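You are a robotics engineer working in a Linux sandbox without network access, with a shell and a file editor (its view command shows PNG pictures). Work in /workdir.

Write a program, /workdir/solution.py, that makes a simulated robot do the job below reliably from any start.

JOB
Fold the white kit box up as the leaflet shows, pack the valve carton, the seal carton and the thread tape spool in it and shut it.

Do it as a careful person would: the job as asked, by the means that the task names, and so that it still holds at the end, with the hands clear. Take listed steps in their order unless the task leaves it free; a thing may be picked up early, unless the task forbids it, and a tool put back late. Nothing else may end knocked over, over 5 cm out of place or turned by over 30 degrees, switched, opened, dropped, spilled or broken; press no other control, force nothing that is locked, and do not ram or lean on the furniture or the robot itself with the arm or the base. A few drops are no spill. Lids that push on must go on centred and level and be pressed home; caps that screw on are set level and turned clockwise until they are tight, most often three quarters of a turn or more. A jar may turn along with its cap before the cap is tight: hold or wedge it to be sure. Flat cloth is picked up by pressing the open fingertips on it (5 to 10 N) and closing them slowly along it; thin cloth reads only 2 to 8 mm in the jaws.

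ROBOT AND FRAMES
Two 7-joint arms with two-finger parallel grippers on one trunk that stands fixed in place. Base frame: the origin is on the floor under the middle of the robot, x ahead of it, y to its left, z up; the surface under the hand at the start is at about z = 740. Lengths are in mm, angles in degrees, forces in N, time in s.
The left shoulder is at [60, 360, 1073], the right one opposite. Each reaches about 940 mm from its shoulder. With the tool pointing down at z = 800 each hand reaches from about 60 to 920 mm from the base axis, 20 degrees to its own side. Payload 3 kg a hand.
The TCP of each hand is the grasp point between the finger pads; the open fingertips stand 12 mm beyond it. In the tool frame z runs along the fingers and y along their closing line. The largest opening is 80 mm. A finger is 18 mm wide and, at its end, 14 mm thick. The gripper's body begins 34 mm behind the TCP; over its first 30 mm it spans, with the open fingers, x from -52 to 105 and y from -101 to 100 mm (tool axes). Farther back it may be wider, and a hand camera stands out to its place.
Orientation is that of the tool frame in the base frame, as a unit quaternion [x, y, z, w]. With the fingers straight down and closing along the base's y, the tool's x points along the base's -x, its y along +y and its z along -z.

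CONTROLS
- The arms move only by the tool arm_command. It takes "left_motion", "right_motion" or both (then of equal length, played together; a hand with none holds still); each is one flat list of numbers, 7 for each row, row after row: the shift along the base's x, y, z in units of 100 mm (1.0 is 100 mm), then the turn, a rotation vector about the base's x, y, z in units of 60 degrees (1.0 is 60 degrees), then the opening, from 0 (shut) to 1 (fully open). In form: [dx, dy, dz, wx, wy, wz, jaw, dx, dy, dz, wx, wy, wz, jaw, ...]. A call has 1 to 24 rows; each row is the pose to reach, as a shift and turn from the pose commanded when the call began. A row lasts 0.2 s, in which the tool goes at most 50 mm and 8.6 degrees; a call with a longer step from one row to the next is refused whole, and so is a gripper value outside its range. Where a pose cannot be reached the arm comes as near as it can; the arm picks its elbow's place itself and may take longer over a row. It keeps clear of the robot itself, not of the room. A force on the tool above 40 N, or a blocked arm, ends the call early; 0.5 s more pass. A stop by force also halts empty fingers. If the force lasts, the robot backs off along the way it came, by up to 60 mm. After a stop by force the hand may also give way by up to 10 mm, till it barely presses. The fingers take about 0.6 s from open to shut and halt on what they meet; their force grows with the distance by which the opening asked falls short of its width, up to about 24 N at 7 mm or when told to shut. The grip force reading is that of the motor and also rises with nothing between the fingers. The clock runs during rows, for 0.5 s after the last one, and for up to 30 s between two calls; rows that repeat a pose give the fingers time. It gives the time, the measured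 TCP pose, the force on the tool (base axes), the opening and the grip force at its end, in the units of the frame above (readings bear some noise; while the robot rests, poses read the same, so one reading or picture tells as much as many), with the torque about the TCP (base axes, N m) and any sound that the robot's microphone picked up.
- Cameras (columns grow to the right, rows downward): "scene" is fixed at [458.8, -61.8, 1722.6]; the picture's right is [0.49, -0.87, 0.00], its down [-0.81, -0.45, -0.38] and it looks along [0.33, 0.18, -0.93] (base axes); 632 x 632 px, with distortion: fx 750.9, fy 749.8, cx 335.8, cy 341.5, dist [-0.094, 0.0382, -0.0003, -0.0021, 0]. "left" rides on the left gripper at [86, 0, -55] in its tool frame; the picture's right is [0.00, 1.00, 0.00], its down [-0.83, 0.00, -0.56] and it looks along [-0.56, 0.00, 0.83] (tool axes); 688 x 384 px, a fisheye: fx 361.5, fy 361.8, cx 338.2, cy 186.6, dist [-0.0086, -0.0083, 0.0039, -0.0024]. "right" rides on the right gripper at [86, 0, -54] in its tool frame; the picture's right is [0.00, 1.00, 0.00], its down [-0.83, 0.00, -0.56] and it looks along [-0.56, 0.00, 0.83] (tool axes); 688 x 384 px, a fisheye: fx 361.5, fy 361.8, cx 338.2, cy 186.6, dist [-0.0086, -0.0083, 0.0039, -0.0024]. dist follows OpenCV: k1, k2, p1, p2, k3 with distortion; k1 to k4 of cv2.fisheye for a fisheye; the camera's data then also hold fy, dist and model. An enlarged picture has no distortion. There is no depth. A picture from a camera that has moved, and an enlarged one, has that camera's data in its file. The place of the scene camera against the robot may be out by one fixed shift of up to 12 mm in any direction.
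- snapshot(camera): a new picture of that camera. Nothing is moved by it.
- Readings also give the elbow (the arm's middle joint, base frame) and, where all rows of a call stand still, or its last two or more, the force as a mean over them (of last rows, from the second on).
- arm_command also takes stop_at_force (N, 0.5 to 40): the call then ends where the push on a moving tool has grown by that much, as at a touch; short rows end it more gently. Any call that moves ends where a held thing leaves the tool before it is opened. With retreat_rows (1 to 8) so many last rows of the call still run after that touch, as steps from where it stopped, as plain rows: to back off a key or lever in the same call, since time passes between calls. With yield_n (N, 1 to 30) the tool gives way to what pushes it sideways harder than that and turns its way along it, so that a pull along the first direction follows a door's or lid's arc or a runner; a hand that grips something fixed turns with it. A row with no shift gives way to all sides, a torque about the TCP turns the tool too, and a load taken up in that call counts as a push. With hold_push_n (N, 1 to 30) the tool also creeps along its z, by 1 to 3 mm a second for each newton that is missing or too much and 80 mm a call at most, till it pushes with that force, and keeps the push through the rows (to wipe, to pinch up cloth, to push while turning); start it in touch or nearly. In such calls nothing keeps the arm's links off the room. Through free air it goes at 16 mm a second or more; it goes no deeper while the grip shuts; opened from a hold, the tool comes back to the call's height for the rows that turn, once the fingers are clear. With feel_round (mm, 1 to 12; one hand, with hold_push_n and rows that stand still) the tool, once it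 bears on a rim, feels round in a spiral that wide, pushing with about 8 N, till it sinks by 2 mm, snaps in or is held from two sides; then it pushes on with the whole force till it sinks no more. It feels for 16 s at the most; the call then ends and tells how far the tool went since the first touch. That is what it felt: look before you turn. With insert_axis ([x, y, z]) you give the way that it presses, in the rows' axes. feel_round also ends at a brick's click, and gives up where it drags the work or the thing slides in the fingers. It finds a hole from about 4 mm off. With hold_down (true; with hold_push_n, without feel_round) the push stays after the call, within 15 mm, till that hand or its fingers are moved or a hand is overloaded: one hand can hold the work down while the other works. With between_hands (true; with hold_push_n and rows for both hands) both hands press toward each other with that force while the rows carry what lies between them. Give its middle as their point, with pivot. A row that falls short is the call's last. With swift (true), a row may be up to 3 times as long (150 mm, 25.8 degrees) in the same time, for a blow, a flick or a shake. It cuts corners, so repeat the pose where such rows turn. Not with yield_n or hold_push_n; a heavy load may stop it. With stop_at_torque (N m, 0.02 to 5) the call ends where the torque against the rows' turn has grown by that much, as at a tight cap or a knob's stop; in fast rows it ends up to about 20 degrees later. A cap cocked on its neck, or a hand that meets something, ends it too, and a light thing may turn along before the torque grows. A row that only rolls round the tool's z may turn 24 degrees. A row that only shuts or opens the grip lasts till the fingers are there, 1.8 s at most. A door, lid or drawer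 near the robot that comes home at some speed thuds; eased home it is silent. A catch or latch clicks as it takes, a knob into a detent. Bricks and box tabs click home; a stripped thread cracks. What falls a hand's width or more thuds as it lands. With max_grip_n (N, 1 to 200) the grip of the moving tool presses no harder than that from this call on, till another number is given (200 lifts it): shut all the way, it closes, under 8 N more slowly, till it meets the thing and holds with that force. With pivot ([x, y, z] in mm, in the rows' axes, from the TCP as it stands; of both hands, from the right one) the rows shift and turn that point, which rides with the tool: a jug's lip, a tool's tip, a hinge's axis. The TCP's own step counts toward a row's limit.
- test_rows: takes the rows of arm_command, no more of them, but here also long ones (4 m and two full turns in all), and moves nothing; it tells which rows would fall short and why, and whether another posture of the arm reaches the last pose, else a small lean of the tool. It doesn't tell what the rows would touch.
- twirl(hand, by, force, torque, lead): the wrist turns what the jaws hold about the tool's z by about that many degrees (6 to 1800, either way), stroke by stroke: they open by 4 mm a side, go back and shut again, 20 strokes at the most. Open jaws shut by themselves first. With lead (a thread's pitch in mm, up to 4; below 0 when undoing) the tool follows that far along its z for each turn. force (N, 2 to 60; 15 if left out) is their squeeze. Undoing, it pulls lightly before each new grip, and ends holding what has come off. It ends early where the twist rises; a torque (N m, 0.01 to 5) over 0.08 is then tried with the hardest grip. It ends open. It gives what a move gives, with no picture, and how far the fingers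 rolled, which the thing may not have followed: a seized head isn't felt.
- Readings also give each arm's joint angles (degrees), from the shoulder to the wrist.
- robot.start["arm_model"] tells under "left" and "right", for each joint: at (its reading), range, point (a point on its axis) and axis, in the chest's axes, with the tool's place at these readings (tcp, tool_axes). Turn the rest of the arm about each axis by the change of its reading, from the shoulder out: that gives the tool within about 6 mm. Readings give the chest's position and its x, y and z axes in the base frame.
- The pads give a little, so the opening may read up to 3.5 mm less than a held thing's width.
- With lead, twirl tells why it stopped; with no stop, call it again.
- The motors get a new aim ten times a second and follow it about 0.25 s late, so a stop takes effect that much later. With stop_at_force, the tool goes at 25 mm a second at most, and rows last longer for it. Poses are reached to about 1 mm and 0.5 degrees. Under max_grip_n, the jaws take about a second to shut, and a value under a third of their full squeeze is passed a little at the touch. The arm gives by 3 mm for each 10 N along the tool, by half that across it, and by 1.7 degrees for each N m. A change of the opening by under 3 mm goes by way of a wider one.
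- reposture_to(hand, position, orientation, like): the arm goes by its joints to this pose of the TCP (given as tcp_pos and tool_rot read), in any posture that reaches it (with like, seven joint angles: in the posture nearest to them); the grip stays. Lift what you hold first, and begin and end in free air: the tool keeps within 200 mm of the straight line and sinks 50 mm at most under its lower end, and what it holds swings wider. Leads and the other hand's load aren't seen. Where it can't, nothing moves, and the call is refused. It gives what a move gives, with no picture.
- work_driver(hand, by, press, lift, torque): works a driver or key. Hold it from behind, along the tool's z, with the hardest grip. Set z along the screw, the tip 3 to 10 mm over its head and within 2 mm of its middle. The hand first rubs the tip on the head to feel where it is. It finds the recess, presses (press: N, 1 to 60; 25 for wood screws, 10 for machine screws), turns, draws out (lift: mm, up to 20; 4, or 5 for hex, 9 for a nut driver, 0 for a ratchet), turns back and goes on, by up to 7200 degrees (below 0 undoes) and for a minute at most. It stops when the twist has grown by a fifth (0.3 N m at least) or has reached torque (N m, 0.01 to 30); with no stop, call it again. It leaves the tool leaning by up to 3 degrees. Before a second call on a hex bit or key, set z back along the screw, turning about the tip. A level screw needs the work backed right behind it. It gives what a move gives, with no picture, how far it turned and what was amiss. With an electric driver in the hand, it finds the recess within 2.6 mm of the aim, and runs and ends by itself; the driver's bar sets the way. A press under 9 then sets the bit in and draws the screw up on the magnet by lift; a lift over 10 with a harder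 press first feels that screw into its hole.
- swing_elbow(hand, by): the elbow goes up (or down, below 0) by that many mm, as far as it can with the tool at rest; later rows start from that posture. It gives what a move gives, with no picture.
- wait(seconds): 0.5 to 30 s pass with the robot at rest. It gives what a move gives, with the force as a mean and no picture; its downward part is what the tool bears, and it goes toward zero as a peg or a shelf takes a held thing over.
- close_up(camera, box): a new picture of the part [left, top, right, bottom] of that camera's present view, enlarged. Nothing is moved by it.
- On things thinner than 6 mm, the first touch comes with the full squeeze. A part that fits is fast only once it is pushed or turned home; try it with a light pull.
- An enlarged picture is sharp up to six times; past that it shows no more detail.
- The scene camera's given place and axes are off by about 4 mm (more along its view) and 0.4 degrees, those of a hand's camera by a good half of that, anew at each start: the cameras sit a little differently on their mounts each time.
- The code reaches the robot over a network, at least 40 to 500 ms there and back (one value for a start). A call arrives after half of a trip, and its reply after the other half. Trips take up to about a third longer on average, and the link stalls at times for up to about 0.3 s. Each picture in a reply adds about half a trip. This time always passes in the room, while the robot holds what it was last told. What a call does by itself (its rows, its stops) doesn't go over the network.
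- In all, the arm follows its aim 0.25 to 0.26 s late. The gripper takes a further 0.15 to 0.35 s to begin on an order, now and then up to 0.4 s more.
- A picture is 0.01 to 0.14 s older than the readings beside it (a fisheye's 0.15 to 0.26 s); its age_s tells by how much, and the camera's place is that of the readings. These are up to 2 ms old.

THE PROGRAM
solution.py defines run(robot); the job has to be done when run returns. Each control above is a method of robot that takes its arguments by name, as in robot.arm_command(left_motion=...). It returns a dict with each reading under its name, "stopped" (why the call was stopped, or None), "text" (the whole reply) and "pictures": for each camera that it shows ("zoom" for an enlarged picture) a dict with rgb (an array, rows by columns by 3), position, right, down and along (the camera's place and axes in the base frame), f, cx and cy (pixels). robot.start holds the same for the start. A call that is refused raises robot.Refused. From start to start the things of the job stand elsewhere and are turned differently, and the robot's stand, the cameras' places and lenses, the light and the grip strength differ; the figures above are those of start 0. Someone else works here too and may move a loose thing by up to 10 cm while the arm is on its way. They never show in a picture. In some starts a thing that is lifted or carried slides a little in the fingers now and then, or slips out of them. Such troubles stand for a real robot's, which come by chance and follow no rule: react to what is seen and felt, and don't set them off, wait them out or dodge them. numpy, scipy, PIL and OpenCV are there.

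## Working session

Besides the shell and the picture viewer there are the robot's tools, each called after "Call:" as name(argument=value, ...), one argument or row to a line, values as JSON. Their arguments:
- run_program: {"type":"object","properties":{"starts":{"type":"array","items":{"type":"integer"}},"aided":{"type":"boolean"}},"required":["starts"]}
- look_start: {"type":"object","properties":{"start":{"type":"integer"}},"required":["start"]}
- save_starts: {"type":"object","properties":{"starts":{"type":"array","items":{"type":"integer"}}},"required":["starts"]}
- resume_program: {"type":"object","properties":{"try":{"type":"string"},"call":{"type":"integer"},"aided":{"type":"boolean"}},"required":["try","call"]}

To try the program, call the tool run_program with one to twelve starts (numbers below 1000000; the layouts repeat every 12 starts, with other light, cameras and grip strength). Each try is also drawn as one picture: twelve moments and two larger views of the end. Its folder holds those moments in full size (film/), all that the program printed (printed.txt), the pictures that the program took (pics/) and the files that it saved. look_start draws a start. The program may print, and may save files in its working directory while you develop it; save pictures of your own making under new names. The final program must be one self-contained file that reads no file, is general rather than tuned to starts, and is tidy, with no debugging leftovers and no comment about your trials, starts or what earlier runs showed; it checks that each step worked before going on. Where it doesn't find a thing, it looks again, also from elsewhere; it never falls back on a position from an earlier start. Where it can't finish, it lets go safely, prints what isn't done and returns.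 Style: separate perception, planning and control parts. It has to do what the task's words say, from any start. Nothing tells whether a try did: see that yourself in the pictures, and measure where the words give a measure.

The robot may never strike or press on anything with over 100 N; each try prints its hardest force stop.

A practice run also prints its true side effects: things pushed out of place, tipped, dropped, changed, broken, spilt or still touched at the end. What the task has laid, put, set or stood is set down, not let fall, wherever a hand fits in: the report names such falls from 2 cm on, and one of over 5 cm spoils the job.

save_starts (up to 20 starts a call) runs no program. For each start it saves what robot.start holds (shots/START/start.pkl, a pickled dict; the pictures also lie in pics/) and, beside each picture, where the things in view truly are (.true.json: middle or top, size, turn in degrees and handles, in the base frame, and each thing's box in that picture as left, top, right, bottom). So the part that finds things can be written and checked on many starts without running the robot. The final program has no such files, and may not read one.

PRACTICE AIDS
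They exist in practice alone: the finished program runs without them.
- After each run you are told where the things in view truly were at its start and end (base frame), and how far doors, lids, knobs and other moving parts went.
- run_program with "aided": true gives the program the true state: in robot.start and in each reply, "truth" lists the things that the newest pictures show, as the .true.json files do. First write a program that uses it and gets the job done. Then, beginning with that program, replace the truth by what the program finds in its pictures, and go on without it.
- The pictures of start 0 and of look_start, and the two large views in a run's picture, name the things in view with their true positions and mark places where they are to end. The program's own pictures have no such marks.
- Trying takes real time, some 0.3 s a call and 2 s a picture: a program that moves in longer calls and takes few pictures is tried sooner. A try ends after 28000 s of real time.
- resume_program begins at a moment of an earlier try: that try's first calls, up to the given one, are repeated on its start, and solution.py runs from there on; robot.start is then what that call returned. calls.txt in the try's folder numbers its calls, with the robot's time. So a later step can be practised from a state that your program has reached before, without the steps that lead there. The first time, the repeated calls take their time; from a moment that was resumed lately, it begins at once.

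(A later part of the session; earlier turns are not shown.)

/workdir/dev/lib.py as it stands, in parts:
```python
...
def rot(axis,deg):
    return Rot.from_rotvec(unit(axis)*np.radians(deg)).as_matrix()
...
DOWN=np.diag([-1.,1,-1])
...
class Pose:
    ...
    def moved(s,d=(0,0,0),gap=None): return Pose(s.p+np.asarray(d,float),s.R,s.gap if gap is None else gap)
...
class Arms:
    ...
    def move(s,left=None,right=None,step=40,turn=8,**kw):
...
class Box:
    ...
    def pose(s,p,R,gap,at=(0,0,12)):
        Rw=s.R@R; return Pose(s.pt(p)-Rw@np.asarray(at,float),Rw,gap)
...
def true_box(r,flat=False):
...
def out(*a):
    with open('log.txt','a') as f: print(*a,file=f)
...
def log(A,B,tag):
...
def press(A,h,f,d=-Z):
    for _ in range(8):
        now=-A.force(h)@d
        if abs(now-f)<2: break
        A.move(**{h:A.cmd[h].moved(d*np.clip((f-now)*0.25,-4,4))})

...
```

```bash
cd /workdir; ls; ls dev runs; cat dev/lib.py; cat dev/e4.py; cat dev/e5.py; cat L
```

```text
L
dev
pics
runs
shots
solution.py
start0
tmp
dev:
e1.py
e2.py
e3.py
e4.py
e5.py
g.py
lib.py
top.py
util.py

runs:
002_start0
003_start0
004_start0
005_start0
006_start0
007_start0
008_start0
009_start0
010_start6
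011_start6
012_start6
013_start6
014_start6
015_start6
import json
import numpy as np
from scipy.spatial.transform import Rotation as Rot, Slerp
np.set_printoptions(precision=1, suppress=True, linewidth=200)
HANDS=('left','right')
def unit(v):
    v=np.asarray(v,float); return v/np.linalg.norm(v)
def rot(axis,deg):
    return Rot.from_rotvec(unit(axis)*np.radians(deg)).as_matrix()
X,Y,Z=np.eye(3)
DOWN=np.diag([-1.,1,-1])
def frame(z,x):
    z=unit(z); x=np.asarray(x,float); x=unit(x-z*(x@z)); return np.column_stack([x,np.cross(z,x),z])
class Pose:
    def __init__(s,p,R,gap): s.p=np.asarray(p,float); s.R=np.asarray(R,float); s.gap=float(gap)
    def moved(s,d=(0,0,0),gap=None): return Pose(s.p+np.asarray(d,float),s.R,s.gap if gap is None else gap)
def between(a,b,t):
    w=Rot.from_matrix(b.R@a.R.T).as_rotvec()
    return Pose(a.p+(b.p-a.p)*t,Rot.from_rotvec(w*t).as_matrix()@a.R,a.gap+(b.gap-a.gap)*t)
def turn_of(a,b): return np.degrees(Rot.from_matrix(b.R@a.R.T).magnitude())
class Arms:
    def __init__(s,robot):
        s.robot=robot; s.last=robot.start
        if 'left_tcp_pos' not in s.last: s.last=robot.wait(seconds=0.5)
        s.cmd={h:s.measured(h) for h in HANDS}
    def measured(s,h):
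        r=s.last; return Pose(r[h+'_tcp_pos'],Rot.from_quat(r[h+'_tool_rot']).as_matrix(),np.clip(r[h+'_finger_gap'],0,80))
    def force(s,h): return np.array(s.last[h+'_ft_force'])
    def move(s,left=None,right=None,step=40,turn=8,**kw):
        paths={h:(p if isinstance(p,list) else [p]) for h,p in zip(HANDS,(left,right)) if p is not None}
        n=max(map(len,paths.values()))
        for h in paths: paths[h]=[s.cmd[h]]+paths[h]+[paths[h][-1]]*(n-len(paths[h]))
        rows={h:[] for h in paths}
        for i in range(n):
            k=max(int(np.ceil(max(np.linalg.norm(p[i+1].p-p[i].p)/step,turn_of(p[i],p[i+1])/turn,1e-6))) for p in paths.values())
            for h,p in paths.items(): rows[h]+=[between(p[i],p[i+1],(j+1)/k) for j in range(k)]
        total=len(next(iter(rows.values())))
        for a in range(0,total,24):
            args={}
            for h in rows:
                c=s.cmd[h]; flat=[]
                for q in rows[h][a:a+24]:
                    flat+=list((q.p-c.p)/100)+list(np.degrees(Rot.from_matrix(q.R@c.R.T).as_rotvec())/60)+[np.clip(q.gap/80,0,1)]
                args[h+'_motion']=[float(v) for v in flat]
            s.last=s.robot.arm_command(**args,**kw)
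            for h in rows: s.cmd[h]=rows[h][a:a+24][-1]
            with open('rec.jsonl','a') as f: print(json.dumps({'r':{k:v for k,v in s.last.items() if k not in ('text','pictures')},'cmd':{h:[s.cmd[h].p.tolist(),s.cmd[h].R.tolist(),s.cmd[h].gap] for h in HANDS}}),file=f)
            if s.last['stopped']:
                out('STOP',s.last['stopped'][11:80])
                for h in set(rows)|{h for h in HANDS if f'({h} hand' in s.last['stopped']}:
                    m=s.measured(h); s.cmd[h]=Pose(m.p,m.R,s.cmd[h].gap)
                return False
        return True
SHORT={'left side':'LS','right side':'RS','left front ear':'LFE','right front ear':'RFE','left back ear':'LBE','right back ear':'RBE','front wall':'FW','wall top':'WT','inner wall':'IW','back wall':'BW','lid':'LID','left lid wing':'LW','right lid wing':'RW','lid flap':'FL'}
def truth(r):
    return {t['name']:t for t in r.get('truth') or []}
def tline(r):
    T=truth(r); b=T.get('white kit box')
    return (f"box {b['centre']} yaw {b['yaw']} tilt {b['tilt']} " if b else '')+' '.join(f"{v}={T['white kit box '+k]['now']:.0f}" for k,v in SHORT.items() if 'white kit box '+k in T)
def project(p,P):
    P=np.asarray(P,float); d=P-np.asarray(p['position'])
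    x=d@np.asarray(p['right']); y=d@np.asarray(p['down']); z=d@np.asarray(p['along'])
    m=p.get('model'); fy=p.get('fy',p['f'])
    if m=='fisheye':
        r=np.hypot(x,y)+1e-9; th=np.arctan2(r,z); k=p['dist']; t2=th*th
        td=th*(1+k[0]*t2+k[1]*t2**2+k[2]*t2**3+k[3]*t2**4); a=x/r*td; b=y/r*td
    else:
        a=x/z; b=y/z
        if m=='radial':
            k1,k2,p1,p2,k3=p['dist']; r2=a*a+b*b; s=1+k1*r2+k2*r2**2+k3*r2**3
            a,b=a*s+2*p1*a*b+p2*(r2+2*a*a), b*s+p1*(r2+2*b*b)+2*p2*a*b
    return np.stack([p['f']*a+p['cx'],fy*b+p['cy']],-1)
def zoom(robot,cam,P,r):
    u=project(cam,P); h=r*cam['f']/((np.asarray(P)-cam['position'])@cam['along'])
    u=np.clip(u,h,632-h)
    return robot.close_up(camera='scene',box=[int(u[0]-h),int(u[1]-h),int(u[0]+h),int(u[1]+h)])
class Box:
    def __init__(s,c,yaw): s.c=np.array([c[0],c[1],740.]); s.R=rot(Z,yaw); s.yaw=yaw
    def pt(s,p): return s.c+s.R@np.asarray(p,float)
    def pose(s,p,R,gap,at=(0,0,12)):
        Rw=s.R@R; return Pose(s.pt(p)-Rw@np.asarray(at,float),Rw,gap)
    def loc(s,P): return s.R.T@(np.asarray(P)-s.c)
PIV={'left side':(-86.5,0),'right side':(86.5,0),'front wall':(0,-91.5),'back wall':(0,91.5)}
FLAT={'left front ear':(-113.5,-88.7),'right front ear':(113.5,-88.7),'left back ear':(-113.5,88.3),'right back ear':(113.5,88.3),'wall top':(0,-144.7),'inner wall':(0,-152),'lid':(0,144.2),'left lid wing':(-82,230.6),'right lid wing':(82,230.6),'lid flap':(0,318)}
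def true_box(r,flat=False):
    T=truth(r); b=T['white kit box']; a=[(0,0)]; w=[b['centre'][:2]]
    for k,v in ({**PIV,**FLAT} if flat else PIV).items():
        if 'white kit box '+k in T: a.append(v); w.append(T['white kit box '+k]['pivot'][:2])
    a=np.array(a,float); w=np.array(w,float)
    if len(a)<4: return Box(b['centre'],b['yaw'])
    a0=a-a.mean(0); w0=w-w.mean(0)
    yaw=np.degrees(np.arctan2((a0[:,0]*w0[:,1]-a0[:,1]*w0[:,0]).sum(),(a0*w0).sum()))
    return Box(w.mean(0)-rot(Z,yaw)[:2,:2]@a.mean(0),yaw)

def out(*a):
    with open('log.txt','a') as f: print(*a,file=f)
PREV={}
def changes(r):
    T=truth(r); s=''
    b=T.get('white kit box')
    if b:
        v=(tuple(b['centre']),b['yaw'],b['tilt'])
        if PREV.get('box')!=v: s+='box %d,%d,%d yaw %d tilt %d '%(*v[0],v[1],v[2]); PREV['box']=v
    for k,n in SHORT.items():
        t=T.get('white kit box '+k)
        if t and abs(PREV.get(n,0)-t['now'])>=0.45: s+=f"{n}={t['now']:.1f} "; PREV[n]=t['now']
    return s
def fv(v): return ','.join('%.1f'%x for x in v)
def log(A,B,tag):
    s=f"{tag:8s} t{A.last['t']:.0f}"
    for h in HANDS:
        m=A.measured(h); F=B.R.T@A.force(h); e=B.R.T@(m.p-A.cmd[h].p)
        s+=f" |{h[0]}"
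        if np.linalg.norm(F)>1.3: s+=f" F{fv(F)}"
        if np.linalg.norm(e)>1.5: s+=f" e{fv(e)}"
        if turn_of(m,A.cmd[h])>1.5: s+=f" rot{turn_of(m,A.cmd[h]):.0f}"
        if abs(m.gap-A.cmd[h].gap)>0.7: s+=f" g{m.gap:.1f}"
    out(s,'|',changes(A.last))
def press(A,h,f,d=-Z):
    for _ in range(8):
        now=-A.force(h)@d
        if abs(now-f)<2: break
        A.move(**{h:A.cmd[h].moved(d*np.clip((f-now)*0.25,-4,4))})

def ang(A,n):
    t=truth(A.last).get('white kit box '+n); return t['now'] if t else None
def fork(th,r,xp=40):
    """tilt and gap that put the ledge corner on the outer face of a side at angle th, r from its hinge"""
    c,s=np.cos(np.radians(th)),np.sin(np.radians(th))
    d=np.array([86.5+r*c+1.5*s-xp,1.5+r*s-1.5*c-3])
    w=np.sqrt(d@d-18**2)
    return np.degrees(np.arctan2(d[1],d[0])-np.arctan2(18,w)),w-14
def fork_tip(th,phi,xp=40):
    c,s=np.cos(np.radians(th)),np.sin(np.radians(th))
    n=np.array([s,-c]); u=np.array([np.cos(np.radians(phi)),np.sin(np.radians(phi))])
    return phi,(1.5+n@[86.5-xp,-1.5])/(n@u)-14
def run(robot):
    A=Arms(robot); cam=robot.start['pictures']['scene']; B=true_box(robot.start,True)
    RL=rot(Z,-90)@DOWN
    A.move(left=B.pose([153,60,60],DOWN,80),right=Pose([500,-350,1000],DOWN,80)); A.move(left=B.pose([153,60,-0.5],DOWN,80),step=10)
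    A.move(left=B.pose([115,60,-0.5],DOWN,80),step=4); log(A,B,'pushed'); A.move(left=B.pose([120,60,50],DOWN,80))
    B=true_box(A.last,True)
    def P(x,z,phi,g): return B.pose([-x,0,z],rot(Y,phi)@RL,g,(0,g/2+14,12))
    def tip():
        m=A.measured('left'); return fv(B.loc(m.p+m.R@[0,m.gap/2+14,12])[[0,2]])+' G%.0f'%A.last['left_grasp_force']
    A.move(left=[P(52,60,-18,80),P(52,9,-18,80)]);A.move(left=P(37,9,-18,80),step=4); log(A,B,'hook '+tip())
    A.move(left=P(38,-4,-5,80),turn=2); log(A,B,'press '+tip())
    for ths in (((30,47),(38,46),(45,45)),((55,44),(62,43),(70,42)),((80,40),(90,38))):
        A.move(left=[P(38,-4,*fork(*t,38)) for t in ths],turn=1,step=1.5); log(A,B,f'{ths[-1]} '+tip())
    def rel(tag,phi,g,wait=10):
        A.move(left=[P(38,-4,phi,g)]*3,turn=3,step=4); log(A,B,'rel '+tip())
        A.last=robot.wait(seconds=wait); log(A,B,f'rel+{wait}')
    rel('',12,74)
    A.move(left=[P(38,-4,*fork(90,38,38))]*3,turn=3,step=4); log(A,B,'90 again '+tip())
    A.last=robot.wait(seconds=30); log(A,B,'held '+tip()); rel('',12,74)
    for th,phi in ((110,21),(122,26),(135,29)):
        A.move(left=[P(38,-4,*fork_tip(th,phi,38))]*3,turn=2,step=2); log(A,B,f'{th} '+tip()); rel('',18,64)
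    A.last=robot.wait(seconds=30); log(A,B,'+30')
    A.move(left=P(38,80,18,64)); log(A,B,'up')
CMD={"left": [[547.4233500302574, 169.37602961785618, 759.563695095683], [[0.046325507720607347, 0.9591277813908546, -0.27915559514128513], [0.9989263973558953, -0.044479835110454946, 0.012945923455620737], [6.127934075067483e-17, -0.2794556194332186, -0.9601586102135398]], 58.18035162465658], "right": [[500.0, -350.0, 1000.0], [[-1.0, 0.0, 0.0], [0.0, 1.0, 0.0], [0.0, 0.0, -1.0]], 80.0]}
def run(robot):
    A=Arms(robot); B=true_box(A.last)
    A.cmd={h:Pose(*CMD[h]) for h in HANDS}
    RL=rot(Z,-90)@DOWN
    def P(x,z,phi,g): return B.pose([-x,0,z],rot(Y,phi)@RL,g,(0,g/2+14,12))
    def tip():
        m=A.measured('left'); return fv(B.loc(m.p+m.R@[0,m.gap/2+14,12])[[0,2]])+' G%.0f'%A.last['left_grasp_force']
    log(A,B,'start '+tip())
    phi,g=fork(70,42,38); out(phi,g,fork(80,40,38),fork(90,38,38))
    for g in (54,50,46,42,38,46,54,62,70,78):
        ok=A.move(left=[P(38,-4,phi,g)]*3); log(A,B,f'g{g} '+tip())
        if not ok: out(A.last['text'][-300:])
    for phi in (15,10,5,0):
        ok=A.move(left=[P(38,-4,phi,g)]*3,turn=1); log(A,B,f'phi{phi} '+tip())
    A.last=robot.wait(seconds=30); log(A,B,'+30')
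#!/bin/bash
d=$(ls -d /workdir/runs/* | tail -1); echo $d $(date +%H:%M); cat $(find $d -name log.txt)
```

Call:
resume_program(
  try="014_start6",
  call=9,
  aided=true,
)

```text
start 6: the program ran to its end; ended at 73 s after 15 calls; force stops 1, the hardest at 40 N; side effects: kit box is still touched; picture: runs/016_start6/film.png
truly, at the start (base frame, mm): white kit box middle [658.0, 163.0, 741.0], turned -1.0 degrees; valve carton middle [820.0, -192.0, 750.0], turned -110.0 degrees; white kit box inside top [658.0, 164.0, 743.0], turned -1.0 degrees; seal carton middle [819.0, -68.0, 750.0], turned -98.0 degrees; thread tape spool middle [716.0, -223.0, 749.0], turned -52.0 degrees; white kit box left side middle [545.0, 166.0, 741.0], turned to -0.0 degrees (shut 90.0, open 0.0); white kit box left back ear middle [548.0, 283.0, 741.0], turned to 0.0 degrees (shut 90.0, open 0.0); white kit box inner wall middle [653.0, -15.0, 741.0], turned to 0.0 degrees (shut 90.0, open 0.0); white kit box back wall middle [661.0, 281.0, 741.0], turned to -0.0 degrees (shut 90.0, open 0.0); white kit box left front ear middle [542.0, 48.0, 741.0], turned to -0.0 degrees (shut 90.0, open 0.0); white kit box wall top middle [654.0, 14.0, 741.0], turned to 0.0 degrees (shut 90.0, open 0.0); white kit box front wall middle [655.0, 44.0, 741.0], turned to -0.0 degrees (shut 90.0, open 0.0); white kit box left lid wing middle [561.0, 400.0, 741.0], turned to 0.0 degrees (shut 90.0, open 0.0); white kit box lid middle [664.0, 394.0, 741.0], turned to -0.0 degrees (shut 90.0, open 0.0); white kit box right side middle [771.0, 160.0, 741.0], turned to -0.0 degrees (shut 90.0, open 0.0); white kit box right back ear middle [774.0, 277.0, 741.0], turned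 to 0.0 degrees (shut 90.0, open 0.0)
truly, at the end (base frame, mm): white kit box middle [656.0, 165.0, 741.0], turned -1.0 degrees; valve carton middle [820.0, -192.0, 750.0], turned -110.0 degrees; white kit box inside top [656.0, 167.0, 743.0], turned -1.0 degrees; seal carton middle [819.0, -68.0, 750.0], turned -98.0 degrees; thread tape spool middle [716.0, -223.0, 749.0], turned -52.0 degrees; white kit box left side middle [547.0, 167.0, 757.0], turned to 35.3 degrees (shut 90.0, open 0.0); white kit box left back ear middle [549.0, 284.0, 757.0], turned to 0.0 degrees (shut 90.0, open 0.0); white kit box left front ear middle [546.0, 49.0, 757.0], turned to 0.0 degrees (shut 90.0, open 0.0); white kit box back wall middle [657.0, 284.0, 741.0], turned to 0.1 degrees (shut 90.0, open 0.0); white kit box front wall middle [654.0, 47.0, 742.0], turned to 0.0 degrees (shut 90.0, open 0.0); white kit box wall top middle [654.0, 17.0, 742.0], turned to -0.1 degrees (shut 90.0, open 0.0); white kit box inner wall middle [653.0, -12.0, 742.0], turned to -0.0 degrees (shut 90.0, open 0.0); white kit box right side middle [769.0, 164.0, 742.0], turned to 0.4 degrees (shut 90.0, open 0.0); white kit box left lid wing middle [556.0, 401.0, 742.0], turned to 0.1 degrees (shut 90.0, open 0.0); white kit box lid middle [659.0, 397.0, 742.0], turned to -0.1 degrees (shut 90.0, open 0.0); white kit box right back ear middle [770.0, 281.0, 742.0], turned to 0.3 degrees (shut 90.0, open 0.0)
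truly, parts that move: white kit box left side turns from 90 (shut) to 0 (open) degrees: -0 at the start, -0 to 71.5 on the way, 35.3 at the end; white kit box left back ear turns from 90 (shut) to 0 (open) degrees: 0 at the start, 0 to 0 on the way, 0 at the end; white kit box inner wall turns from 90 (shut) to 0 (open) degrees: 0 at the start, 0 to 0 on the way, -0 at the end; white kit box back wall turns from 90 (shut) to 0 (open) degrees: -0 at the start, -0 to 0.1 on the way, 0.1 at the end; white kit box left front ear turns from 90 (shut) to 0 (open) degrees: -0 at the start, -0 to -0 on the way, 0 at the end; white kit box wall top turns from 90 (shut) to 0 (open) degrees: 0 at the start, -0.1 to 0 on the way, -0.1 at the end; white kit box front wall turns from 90 (shut) to 0 (open) degrees: -0 at the start, -0 to 0.2 on the way, 0 at the end; white kit box left lid wing turns from 90 (shut) to 0 (open) degrees: 0 at the start, 0 to 0.1 on the way, 0.1 at the end
```

View /workdir/start0/pics/000_scene.png

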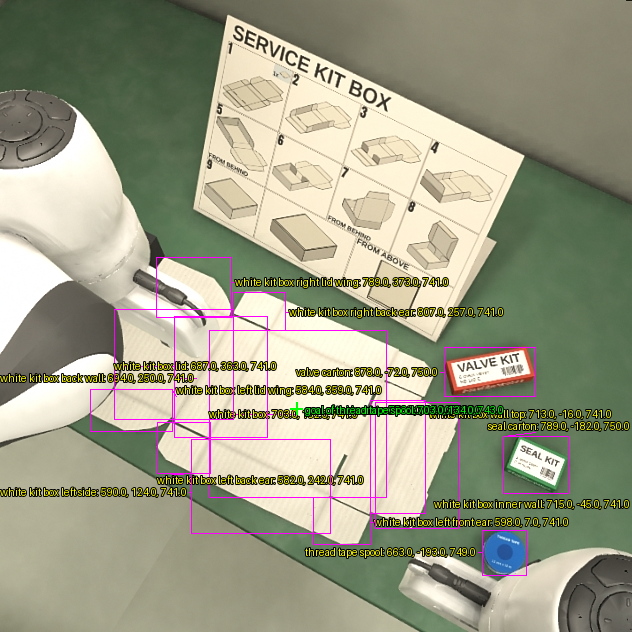

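```bash
cd /workdir; ./L; cat runs/014_start6/log.txt 2>/dev/null || find runs/014_start6 -name log.txt | xargs cat
```

```text
/workdir/runs/016_start6 13:18
start -37.9,2.0 G3 t22 |l F-2.6,1.3,11.5 e1.4,-0.2,5.5 g59.1 |r | box 625,165,741 yaw -3 tilt 0 LS=66.9 
16.227717071172048 58.18035162465658 (np.float64(18.173983260326395), np.float64(51.82096128019555)) (np.float64(19.22554441024521), np.float64(45.23048201728566))
g54 -36.4,1.9 G2 t23 |l F-3.8,0.3,12.3 e0.7,0.0,5.2 g54.9 |r | box 627,165,741 yaw -3 tilt 0 LS=71.5 
g50 -34.7,1.9 G1 t25 |l F0.1,0.2,10.5 e2.3,-0.2,5.4 g51.1 |r | box 636,165,741 yaw -2 tilt 0 LS=65.2 
g46 -35.2,2.2 G1 t27 |l F-0.0,0.6,12.0 e2.5,-0.5,5.6 |r | box 643,165,741 yaw -2 tilt 0 LS=62.0 
g42 -35.6,2.0 G1 t28 |l F-1.5,0.4,11.8 e1.7,-0.5,5.5 |r | LS=64.6 
g38 -35.1,2.1 G1 t30 |l F0.3,0.6,10.9 e2.3,-0.9,5.8 g38.7 |r | box 651,165,741 yaw -1 tilt 0 LS=60.6 
g46 -34.8,2.2 G0 t31 |l F2.2,2.2,12.0 e2.9,-0.4,5.4 |r | LS=53.0 
g54 -36.0,1.7 G0 t32 |l F-1.6,0.3,11.8 e2.2,-0.2,5.0 g52.8 |r F-1.3,-0.7,0.5 | box 650,165,741 yaw -1 tilt 0 LS=48.1 
STOP row 2 (left hand): the force on the tool passed its limit at 40 N (th
g62 -35.0,4.1 G0 t33 |l F-0.2,-0.7,1.4 g57.3 |r | box 654,165,741 yaw -1 tilt 0 LS=36.4 
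t position: [-0.4, -0.0, 1072.9]
chest axes: [[1.0, 0.0, 0.0002], [0.0, 1.0, 0.0], [-0.0002, 0.0, 1.0]]
stops so far: 1, the hardest at 40 N
stopped in row 2 (left hand): the force on the tool passed its limit at 40 N (the readings are from after the stop); the commanded pose is now the measured one
g70 -32.3,1.7 G0 t34 |l F4.8,-1.3,13.4 e4.8,-0.6,4.5 rot2 |r | box 658,165,741 yaw -1 tilt 0 LS=35.4 
g78 -33.6,1.5 G0 t35 |l F3.1,0.7,15.0 e4.1,-0.3,4.2 rot2 g77.3 |r | box 656,165,741 yaw -1 tilt 0 
phi15 -33.7,1.8 G0 t37 |l F1.5,0.6,14.5 e4.0,-0.2,4.4 rot2 g77.2 |r | 
phi10 -33.7,2.0 G0 t39 |l F1.9,2.5,14.6 e4.0,-0.4,4.5 rot2 |r | 
phi5 -33.9,2.5 G1 t41 |l F3.7,1.2,14.8 e3.9,-0.6,5.2 |r | 
phi0 -33.8,3.3 G2 t43 |l F4.2,-0.9,16.4 e3.6,-0.7,5.7 rot2 |r | 
+30      t73 |l F2.2,1.2,17.4 e3.3,-0.8,5.8 rot2 |r | 
pushed   t7 |l F0.6,0.4,2.9 |r | box 625,166,742 yaw -3 tilt 0 
hook -36.9,8.9 G0 t13 |l |r | box 623,166,742 yaw -3 tilt 0 
press -36.0,4.6 G0 t15 |l F-0.5,2.3,12.7 e1.9,-0.3,7.1 rot2 |r | box 624,165,741 yaw -3 tilt 0 LS=13.6 
(45, 45) -36.1,2.1 G2 t18 |l F-2.1,1.5,9.7 e0.8,-0.2,5.1 g71.9 |r | LS=41.1 
(70, 42) -35.7,2.4 G3 t22 |l F-1.8,0.2,11.6 e1.3,-0.1,5.9 g59.4 |r | box 625,165,741 yaw -3 tilt 0 LS=66.9 
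STOP stopped in row 6 (left hand): the force on the tool passed its limit at 40 N (the readings are from after the stop); the commanded pose is now the measured one
(90, 38) -35.9,4.1 G2 t24 |l F-0.5,-0.3,1.6 g46.4 |r F1.4,0.4,0.0 | box 633,165,742 yaw -2 tilt 0 LS=73.6 RS=0.8 
STOP stopped in row 2 (left hand): the force on the tool passed its limit at 40 N (the readings are from after the stop); the commanded pose is now the measured one
rel -33.9,4.3 G0 t25 |l g50.9 |r | box 643,166,742 yaw -2 tilt 1 LS=59.1 
rel+10   t35 |l g50.6 |r | box 643,166,742 yaw -2 tilt 0 
STOP stopped in row 3 (left hand): the force on the tool passed its limit at 40 N (the readings are from after the stop); the commanded pose is now the measured one
90 again -32.8,3.1 G0 t36 |l F-2.2,-0.3,2.2 g54.3 |r | box 658,166,742 yaw 0 tilt 0 LS=43.0 
held -32.3,3.0 G0 t67 |l F-1.3,-1.2,4.8 g54.4 |r | box 658,166,741 yaw 0 tilt 0 LS=37.3 
rel -32.8,2.0 G0 t69 |l F3.5,-2.6,12.8 e4.9,-1.0,5.0 |r | box 663,166,741 yaw 0 tilt 0 LS=35.4 
rel+10   t80 |l F2.0,-2.2,12.9 e4.6,-0.8,5.0 g73.3 |r | box 662,166,741 yaw 0 tilt 0 
STOP stopped in row 11 (left hand): the force on the tool passed its limit at 40 N (the readings are from after the stop); the commanded pose is now the measured one
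110 -36.5,3.1 G0 t82 |l F-0.8,0.5,1.8 g46.0 |r | box 665,165,741 yaw -1 tilt 0 LS=36.1 
rel -35.6,2.2 G0 t84 |l F0.1,1.1,15.7 e2.4,-1.1,5.4 g62.9 |r | box 667,164,741 yaw -1 tilt 0 LS=27.6 
rel+10   t94 |l F0.3,0.4,15.3 e2.5,-1.2,5.4 g62.9 |r F-0.2,-1.2,-0.6 | box 666,164,741 yaw -1 tilt 0 
122 -33.4,3.1 G29 t98 |l F-11.9,2.1,30.3 e-0.7,-2.0,9.4 g39.4 |r | box 674,162,742 yaw -2 tilt 0 LS=32.3 
STOP stopped in row 3 (left hand): the force on the tool passed its limit at 40 N (the readings are from after the stop); the commanded pose is now the measured one
rel -30.5,3.8 G0 t99 |l F1.3,-0.0,1.0 g48.3 |r | box 677,162,742 yaw -2 tilt 0 LS=27.5 
rel+10   t109 |l F-0.8,-0.3,4.9 g46.2 |r | box 677,162,741 yaw -2 tilt 0 LS=25.0 
135 -35.6,2.3 G0 t112 |l F-1.3,-1.1,23.5 e3.0,-1.3,5.7 g20.3 |r | box 673,161,742 yaw -2 tilt 0 
rel -35.9,0.8 G0 t114 |l F-0.3,-0.7,16.2 e2.1,-1.4,3.7 g62.9 |r | box 673,161,744 yaw -2 tilt 2 LS=7.2 BW=0.8 
rel+10   t125 |l F-1.4,-0.6,17.9 e1.9,-1.5,3.7 g62.6 |r | 
+30      t155 |l F-1.5,-0.3,18.3 e1.8,-1.4,3.7 g62.6 |r | box 674,161,744 yaw -2 tilt 2 LS=6.7 
up       t156 |l e-0.1,1.0,-2.3 |r | box 672,162,742 yaw -3 tilt 0 LS=18.4 BW=-0.0 
```

View /workdir/runs/016_start6/film.png

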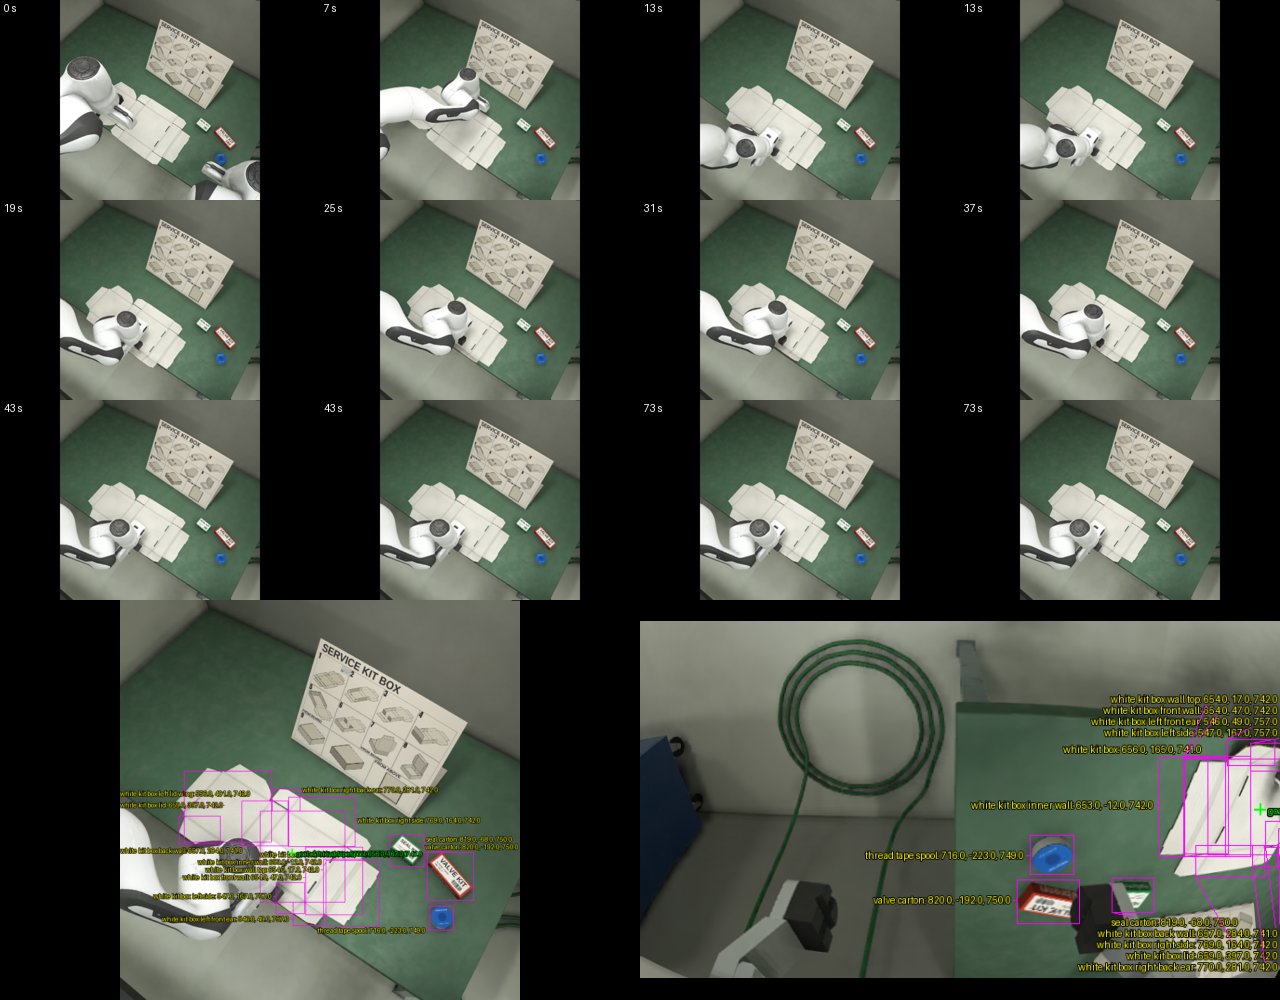

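```bash
cd /workdir; cat > dev/e6.py <<'EOF'
def low_corner(R,g):
    c=np.array([[sx*9,sy*(g/2+14),12] for sx in(-1,1) for sy in(-1,1)],float)
    return c[np.argmin((c@R.T)[:,2])]
def run(robot):
    A=Arms(robot); cam=robot.start['pictures']['scene']; B=true_box(robot.start,True)
    A.move(left=B.pose([153,60,60],DOWN,80),right=Pose([450,-150,950],DOWN,0)); A.move(left=B.pose([153,60,-0.5],DOWN,80),step=10)
    A.move(left=B.pose([102,60,-0.5],DOWN,80),step=4); log(A,B,'pushed'); A.move(left=B.pose([110,60,80],DOWN,0))
    B=true_box(A.last,True)
    RH=rot(Y,8)@rot(X,-12)@rot(Z,-179)@DOWN
    A.move(left=B.pose([-10,75,80],rot(Z,-90)@DOWN,0))
    A.move(left=B.pose([-10,75,15],RH,0,low_corner(RH,0)))
    A.move(left=B.pose([-10,75,-4],RH,0,low_corner(RH,0)),step=4); press(A,'left',15); log(A,B,'hold')
    def P(th,r,lean):
        c,s=np.cos(np.radians(th)),np.sin(np.radians(th))
        R=rot(Y,-lean)@rot(X,8)@DOWN
        lead=-9 if th<180-lean else 9
        return B.pose([-(86.5+r*c+1.5*s),-65,1.5+r*s-1.5*c],R,0,(lead,0,12))
    A.move(right=[P(-15,70,25).moved([0,0,80]),P(-15,70,25)]); A.move(right=P(-15,45,25),step=8); log(A,B,'under')
    def sweep(a,b):
        n=int(abs(b-a)/5)+1
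        A.move(right=[P(t,42,np.interp(t,[0,120,170],[25,25,8])) for t in np.linspace(a,b,n)]+[P(b,42,np.interp(b,[0,120,170],[25,25,8]))]*3); log(A,B,f'->{b}')
    a=-15
    for b in (20,45,70,90,75,60,30,None,90,110,135,115,95,45,None,135,'hold',45,None,150,165,175,140,110,60,None,None):
        if b is None: A.last=robot.wait(seconds=20); log(A,B,'wait')
        elif b=='hold': A.last=robot.wait(seconds=30); log(A,B,'held')
        else: sweep(a,b); a=b
    r=robot.test_rows(right_motion=[0.3,0.2,0.3,0,0,0,0, 0.6,0.4,0.3,0,0,0,0, 0.9,0.8,0.3,0,0,0,0, 1.2,1.2,0.3,0,0,0,0]); out(r.keys(),r['text'])
EOF
cat dev/lib.py dev/e6.py > solution.py
```

```text
(no output)
```

Call:
run_program(
  starts=[6],
  aided=true,
)

```text
start 6: the program ran to its end; ended at 215 s after 39 calls; force stops 2, the hardest at 40 N; side effects: kit box is still touched; picture: runs/017_start6/film.png
truly, at the start (base frame, mm): white kit box middle [658.0, 163.0, 741.0], turned -1.0 degrees; valve carton middle [820.0, -192.0, 750.0], turned -110.0 degrees; white kit box inside top [658.0, 164.0, 743.0], turned -1.0 degrees; seal carton middle [819.0, -68.0, 750.0], turned -98.0 degrees; thread tape spool middle [716.0, -223.0, 749.0], turned -52.0 degrees; white kit box left side middle [545.0, 166.0, 741.0], turned to -0.0 degrees (shut 90.0, open 0.0); white kit box left back ear middle [548.0, 283.0, 741.0], turned to 0.0 degrees (shut 90.0, open 0.0); white kit box inner wall middle [653.0, -15.0, 741.0], turned to 0.0 degrees (shut 90.0, open 0.0); white kit box back wall middle [661.0, 281.0, 741.0], turned to -0.0 degrees (shut 90.0, open 0.0); white kit box left front ear middle [542.0, 48.0, 741.0], turned to -0.0 degrees (shut 90.0, open 0.0); white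 kit box wall top middle [654.0, 14.0, 741.0], turned to 0.0 degrees (shut 90.0, open 0.0); white kit box front wall middle [655.0, 44.0, 741.0], turned to -0.0 degrees (shut 90.0, open 0.0); white kit box left lid wing middle [561.0, 400.0, 741.0], turned to 0.0 degrees (shut 90.0, open 0.0); white kit box lid middle [664.0, 394.0, 741.0], turned to -0.0 degrees (shut 90.0, open 0.0); white kit box right side middle [771.0, 160.0, 741.0], turned to -0.0 degrees (shut 90.0, open 0.0); white kit box right back ear middle [774.0, 277.0, 741.0], turned to 0.0 degrees (shut 90.0, open 0.0)
truly, at the end (base frame, mm): white kit box middle [631.0, 169.0, 741.0], turned 5.0 degrees; valve carton middle [820.0, -192.0, 750.0], turned -110.0 degrees; white kit box inside top [631.0, 171.0, 743.0], turned 5.0 degrees; seal carton middle [819.0, -68.0, 750.0], turned -98.0 degrees; thread tape spool middle [716.0, -223.0, 749.0], turned -52.0 degrees; white kit box back wall middle [621.0, 287.0, 741.0], turned to 0.0 degrees (shut 90.0, open 0.0); white kit box left side middle [542.0, 161.0, 768.0], turned to 82.8 degrees (shut 90.0, open 0.0); white kit box left front ear middle [544.0, 45.0, 767.0], turned to -15.9 degrees (shut 90.0, open 0.0); white kit box left back ear middle [523.0, 276.0, 767.0], turned to -15.9 degrees (shut 90.0, open 0.0); white kit box right back ear middle [733.0, 297.0, 742.0], turned to 1.0 degrees (shut 90.0, open 0.0); white kit box right side middle [744.0, 180.0, 742.0], turned to 0.3 degrees (shut 90.0, open 0.0); white kit box lid middle [610.0, 400.0, 741.0], turned to -0.0 degrees (shut 90.0, open 0.0); white kit box front wall middle [642.0, 52.0, 742.0], turned to 0.5 degrees (shut 90.0, open 0.0); white kit box wall top middle [645.0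, 22.0, 742.0], turned to -0.2 degrees (shut 90.0, open 0.0); white kit box left lid wing middle [508.0, 394.0, 741.0], turned to -0.0 degrees (shut 90.0, open 0.0); white kit box inner wall middle [647.0, -8.0, 742.0], turned to -0.1 degrees (shut 90.0, open 0.0)
truly, parts that move: white kit box left side turns from 90 (shut) to 0 (open) degrees: -0 at the start, -0 to 145.4 on the way, 82.8 at the end; white kit box left back ear turns from 90 (shut) to 0 (open) degrees: 0 at the start, -23.5 to 0 on the way, -15.9 at the end; white kit box inner wall turns from 90 (shut) to 0 (open) degrees: 0 at the start, -0.1 to 0 on the way, -0.1 at the end; white kit box back wall turns from 90 (shut) to 0 (open) degrees: -0 at the start, -0 to 4.2 on the way, 0 at the end; white kit box left front ear turns from 90 (shut) to 0 (open) degrees: -0 at the start, -23.6 to -0 on the way, -15.9 at the end; white kit box wall top turns from 90 (shut) to 0 (open) degrees: 0 at the start, -0.2 to 0 on the way, -0.2 at the end; white kit box front wall turns from 90 (shut) to 0 (open) degrees: -0 at the start, -0 to 0.6 on the way, 0.5 at the end; white kit box left lid wing turns from 90 (shut) to 0 (open) degrees: 0 at the start, 0 to 0 on the way, -0 at the end
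```

```bash
cd /workdir; ./L
```

```text
/workdir/runs/017_start6 13:22
pushed   t8 |l F3.0,0.8,1.9 |r | box 611,166,742 yaw -3 tilt 0 
hold     t18 |l F-6.1,2.0,15.7 e0.3,0.4,5.6 |r | box 610,166,741 yaw -3 tilt 0 
under    t22 |l F-2.2,0.8,15.0 e1.2,0.6,5.4 |r F-4.7,0.1,0.3 e-1.6,0.0,0.4 | box 612,166,741 yaw -2 tilt 0 LS=0.9 
->20     t24 |l F-0.6,1.3,16.4 e2.8,0.3,7.5 |r F-2.6,0.2,-2.8 e-1.4,-0.3,-0.8 | box 614,166,748 yaw -1 tilt 4 LS=13.0 RBE=4.0 BW=4.2 
->45     t27 |l F2.0,-0.2,15.8 e3.4,-0.0,7.1 |r F-4.1,-3.5,-2.1 e-1.9,-0.3,-0.3 | box 616,166,747 yaw -1 tilt 4 LS=32.6 
->70     t29 |l F4.0,0.2,12.1 e3.4,-0.2,6.1 |r F-3.3,-1.3,-1.0 | box 616,166,744 yaw 0 tilt 1 LS=57.8 RBE=1.4 BW=1.4 
->90     t31 |l F3.9,0.3,11.4 e3.4,-0.0,5.7 |r F-4.1,-1.0,-1.8 | box 616,166,741 yaw 0 tilt 0 LS=75.8 BW=0.1 
->75     t33 |l F3.4,-0.4,12.1 e3.3,-0.1,6.0 |r F-0.5,-0.2,-2.5 | box 616,166,743 yaw 0 tilt 1 LS=62.2 BW=1.1 
->60     t35 |l F2.9,0.4,11.6 e3.3,-0.1,5.6 |r F-1.6,-0.8,-0.6 | box 616,166,741 yaw 0 tilt 0 LS=50.7 BW=0.1 
->30     t38 |l F3.2,1.0,12.3 e3.2,-0.1,5.6 |r F0.5,0.7,1.1 | LS=37.7 
wait     t59 |l F2.2,0.4,13.0 e3.0,-0.0,5.5 |r | 
->90     t62 |l F2.2,0.3,12.3 e3.0,-0.2,5.5 |r F-3.0,0.2,0.6 e-1.8,-0.3,0.5 | LS=75.2 
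->110    t65 |l F1.8,-1.0,12.3 e3.1,-0.2,5.5 |r F-2.5,-1.0,0.4 e-1.3,0.5,1.2 | box 617,166,741 yaw 0 tilt 0 LS=93.6 
->135    t67 |l F3.2,-0.3,11.4 e3.0,-0.2,5.5 |r F-2.1,1.1,5.4 e-1.1,1.6,3.3 | LS=119.3 
->115    t69 |l F2.4,-0.9,11.9 e3.0,-0.4,5.5 |r F-3.4,0.1,-0.6 | box 617,166,741 yaw 1 tilt 0 LS=99.4 
->95     t72 |l F2.7,-0.2,11.9 e3.0,-0.4,5.5 |r F-1.2,-0.2,-0.7 | LS=78.9 
->45     t75 |l F1.8,-0.0,12.9 e2.9,-0.3,5.5 |r | LS=62.6 
wait     t95 |l F1.4,-0.7,12.9 e2.7,-0.3,5.5 |r | 
->135    t100 |l F1.9,0.1,13.0 e2.7,-0.3,5.5 |r F-2.8,0.2,4.2 e-0.8,0.9,2.3 | LS=120.0 
held     t131 |l F2.6,0.7,12.2 e2.6,-0.4,5.5 |r F-1.2,0.8,3.2 e-0.6,0.5,1.9 | 
->45     t136 |l F1.8,-0.1,12.7 e2.6,-0.4,5.5 |r | LS=70.8 
wait     t157 |l F0.0,-0.6,12.0 e2.5,-0.5,5.5 |r | 
->150    t163 |l F1.6,-0.5,12.0 e2.4,-0.6,5.6 |r F-2.0,1.4,6.8 e-0.6,1.1,3.5 | LS=135.5 LFE=-2.2 LBE=-2.2 
->165    t165 |l F1.7,-0.9,11.8 e2.4,-0.6,5.6 |r F-4.5,-2.5,14.7 e-1.1,1.4,8.8 | LS=145.4 LFE=-23.6 LBE=-23.5 
STOP row 4 (left hand): the force on the tool passed its limit at 40 N (th
->175    t166 |l F2.0,-5.1,5.6 g12.9 |r F-0.1,-0.8,6.9 | box 626,170,741 yaw 4 tilt 0 LS=139.4 LFE=-16.1 LBE=-16.1 FW=0.6 
STOP row 2 (left hand): the force on the tool passed its limit at 40 N (th
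->140    t167 |l F-1.9,1.2,2.9 |r F-0.4,-0.8,4.8 | box 631,169,741 yaw 5 tilt 0 LS=140.7 LFE=-16.7 LBE=-16.6 
->110    t170 |l F-0.1,-0.3,2.1 |r e-1.0,0.3,-2.8 | LS=82.9 LFE=-16.0 LBE=-15.9 
->60     t173 |l F-1.1,0.6,1.9 |r e-0.3,0.2,-3.1 | 
wait     t194 |l F-0.4,0.7,1.6 |r e-0.3,0.2,-3.1 | 
wait     t214 |l F1.1,-0.9,1.5 |r F-0.7,1.4,-0.2 e-0.3,0.2,-3.1 | 
dict_keys(['stopped', 'text', 'right hand would fall short', 'truth', 'pictures']) right hand would fall short: row 2, 3, 4 (row 2: the arm would meet the other arm; short by 6.0 mm and 0.0 degrees; no clear posture reaches the last pose from here; it does with the tool turned by [20.0, -22.0, 6.0] degrees about the base axes)
```

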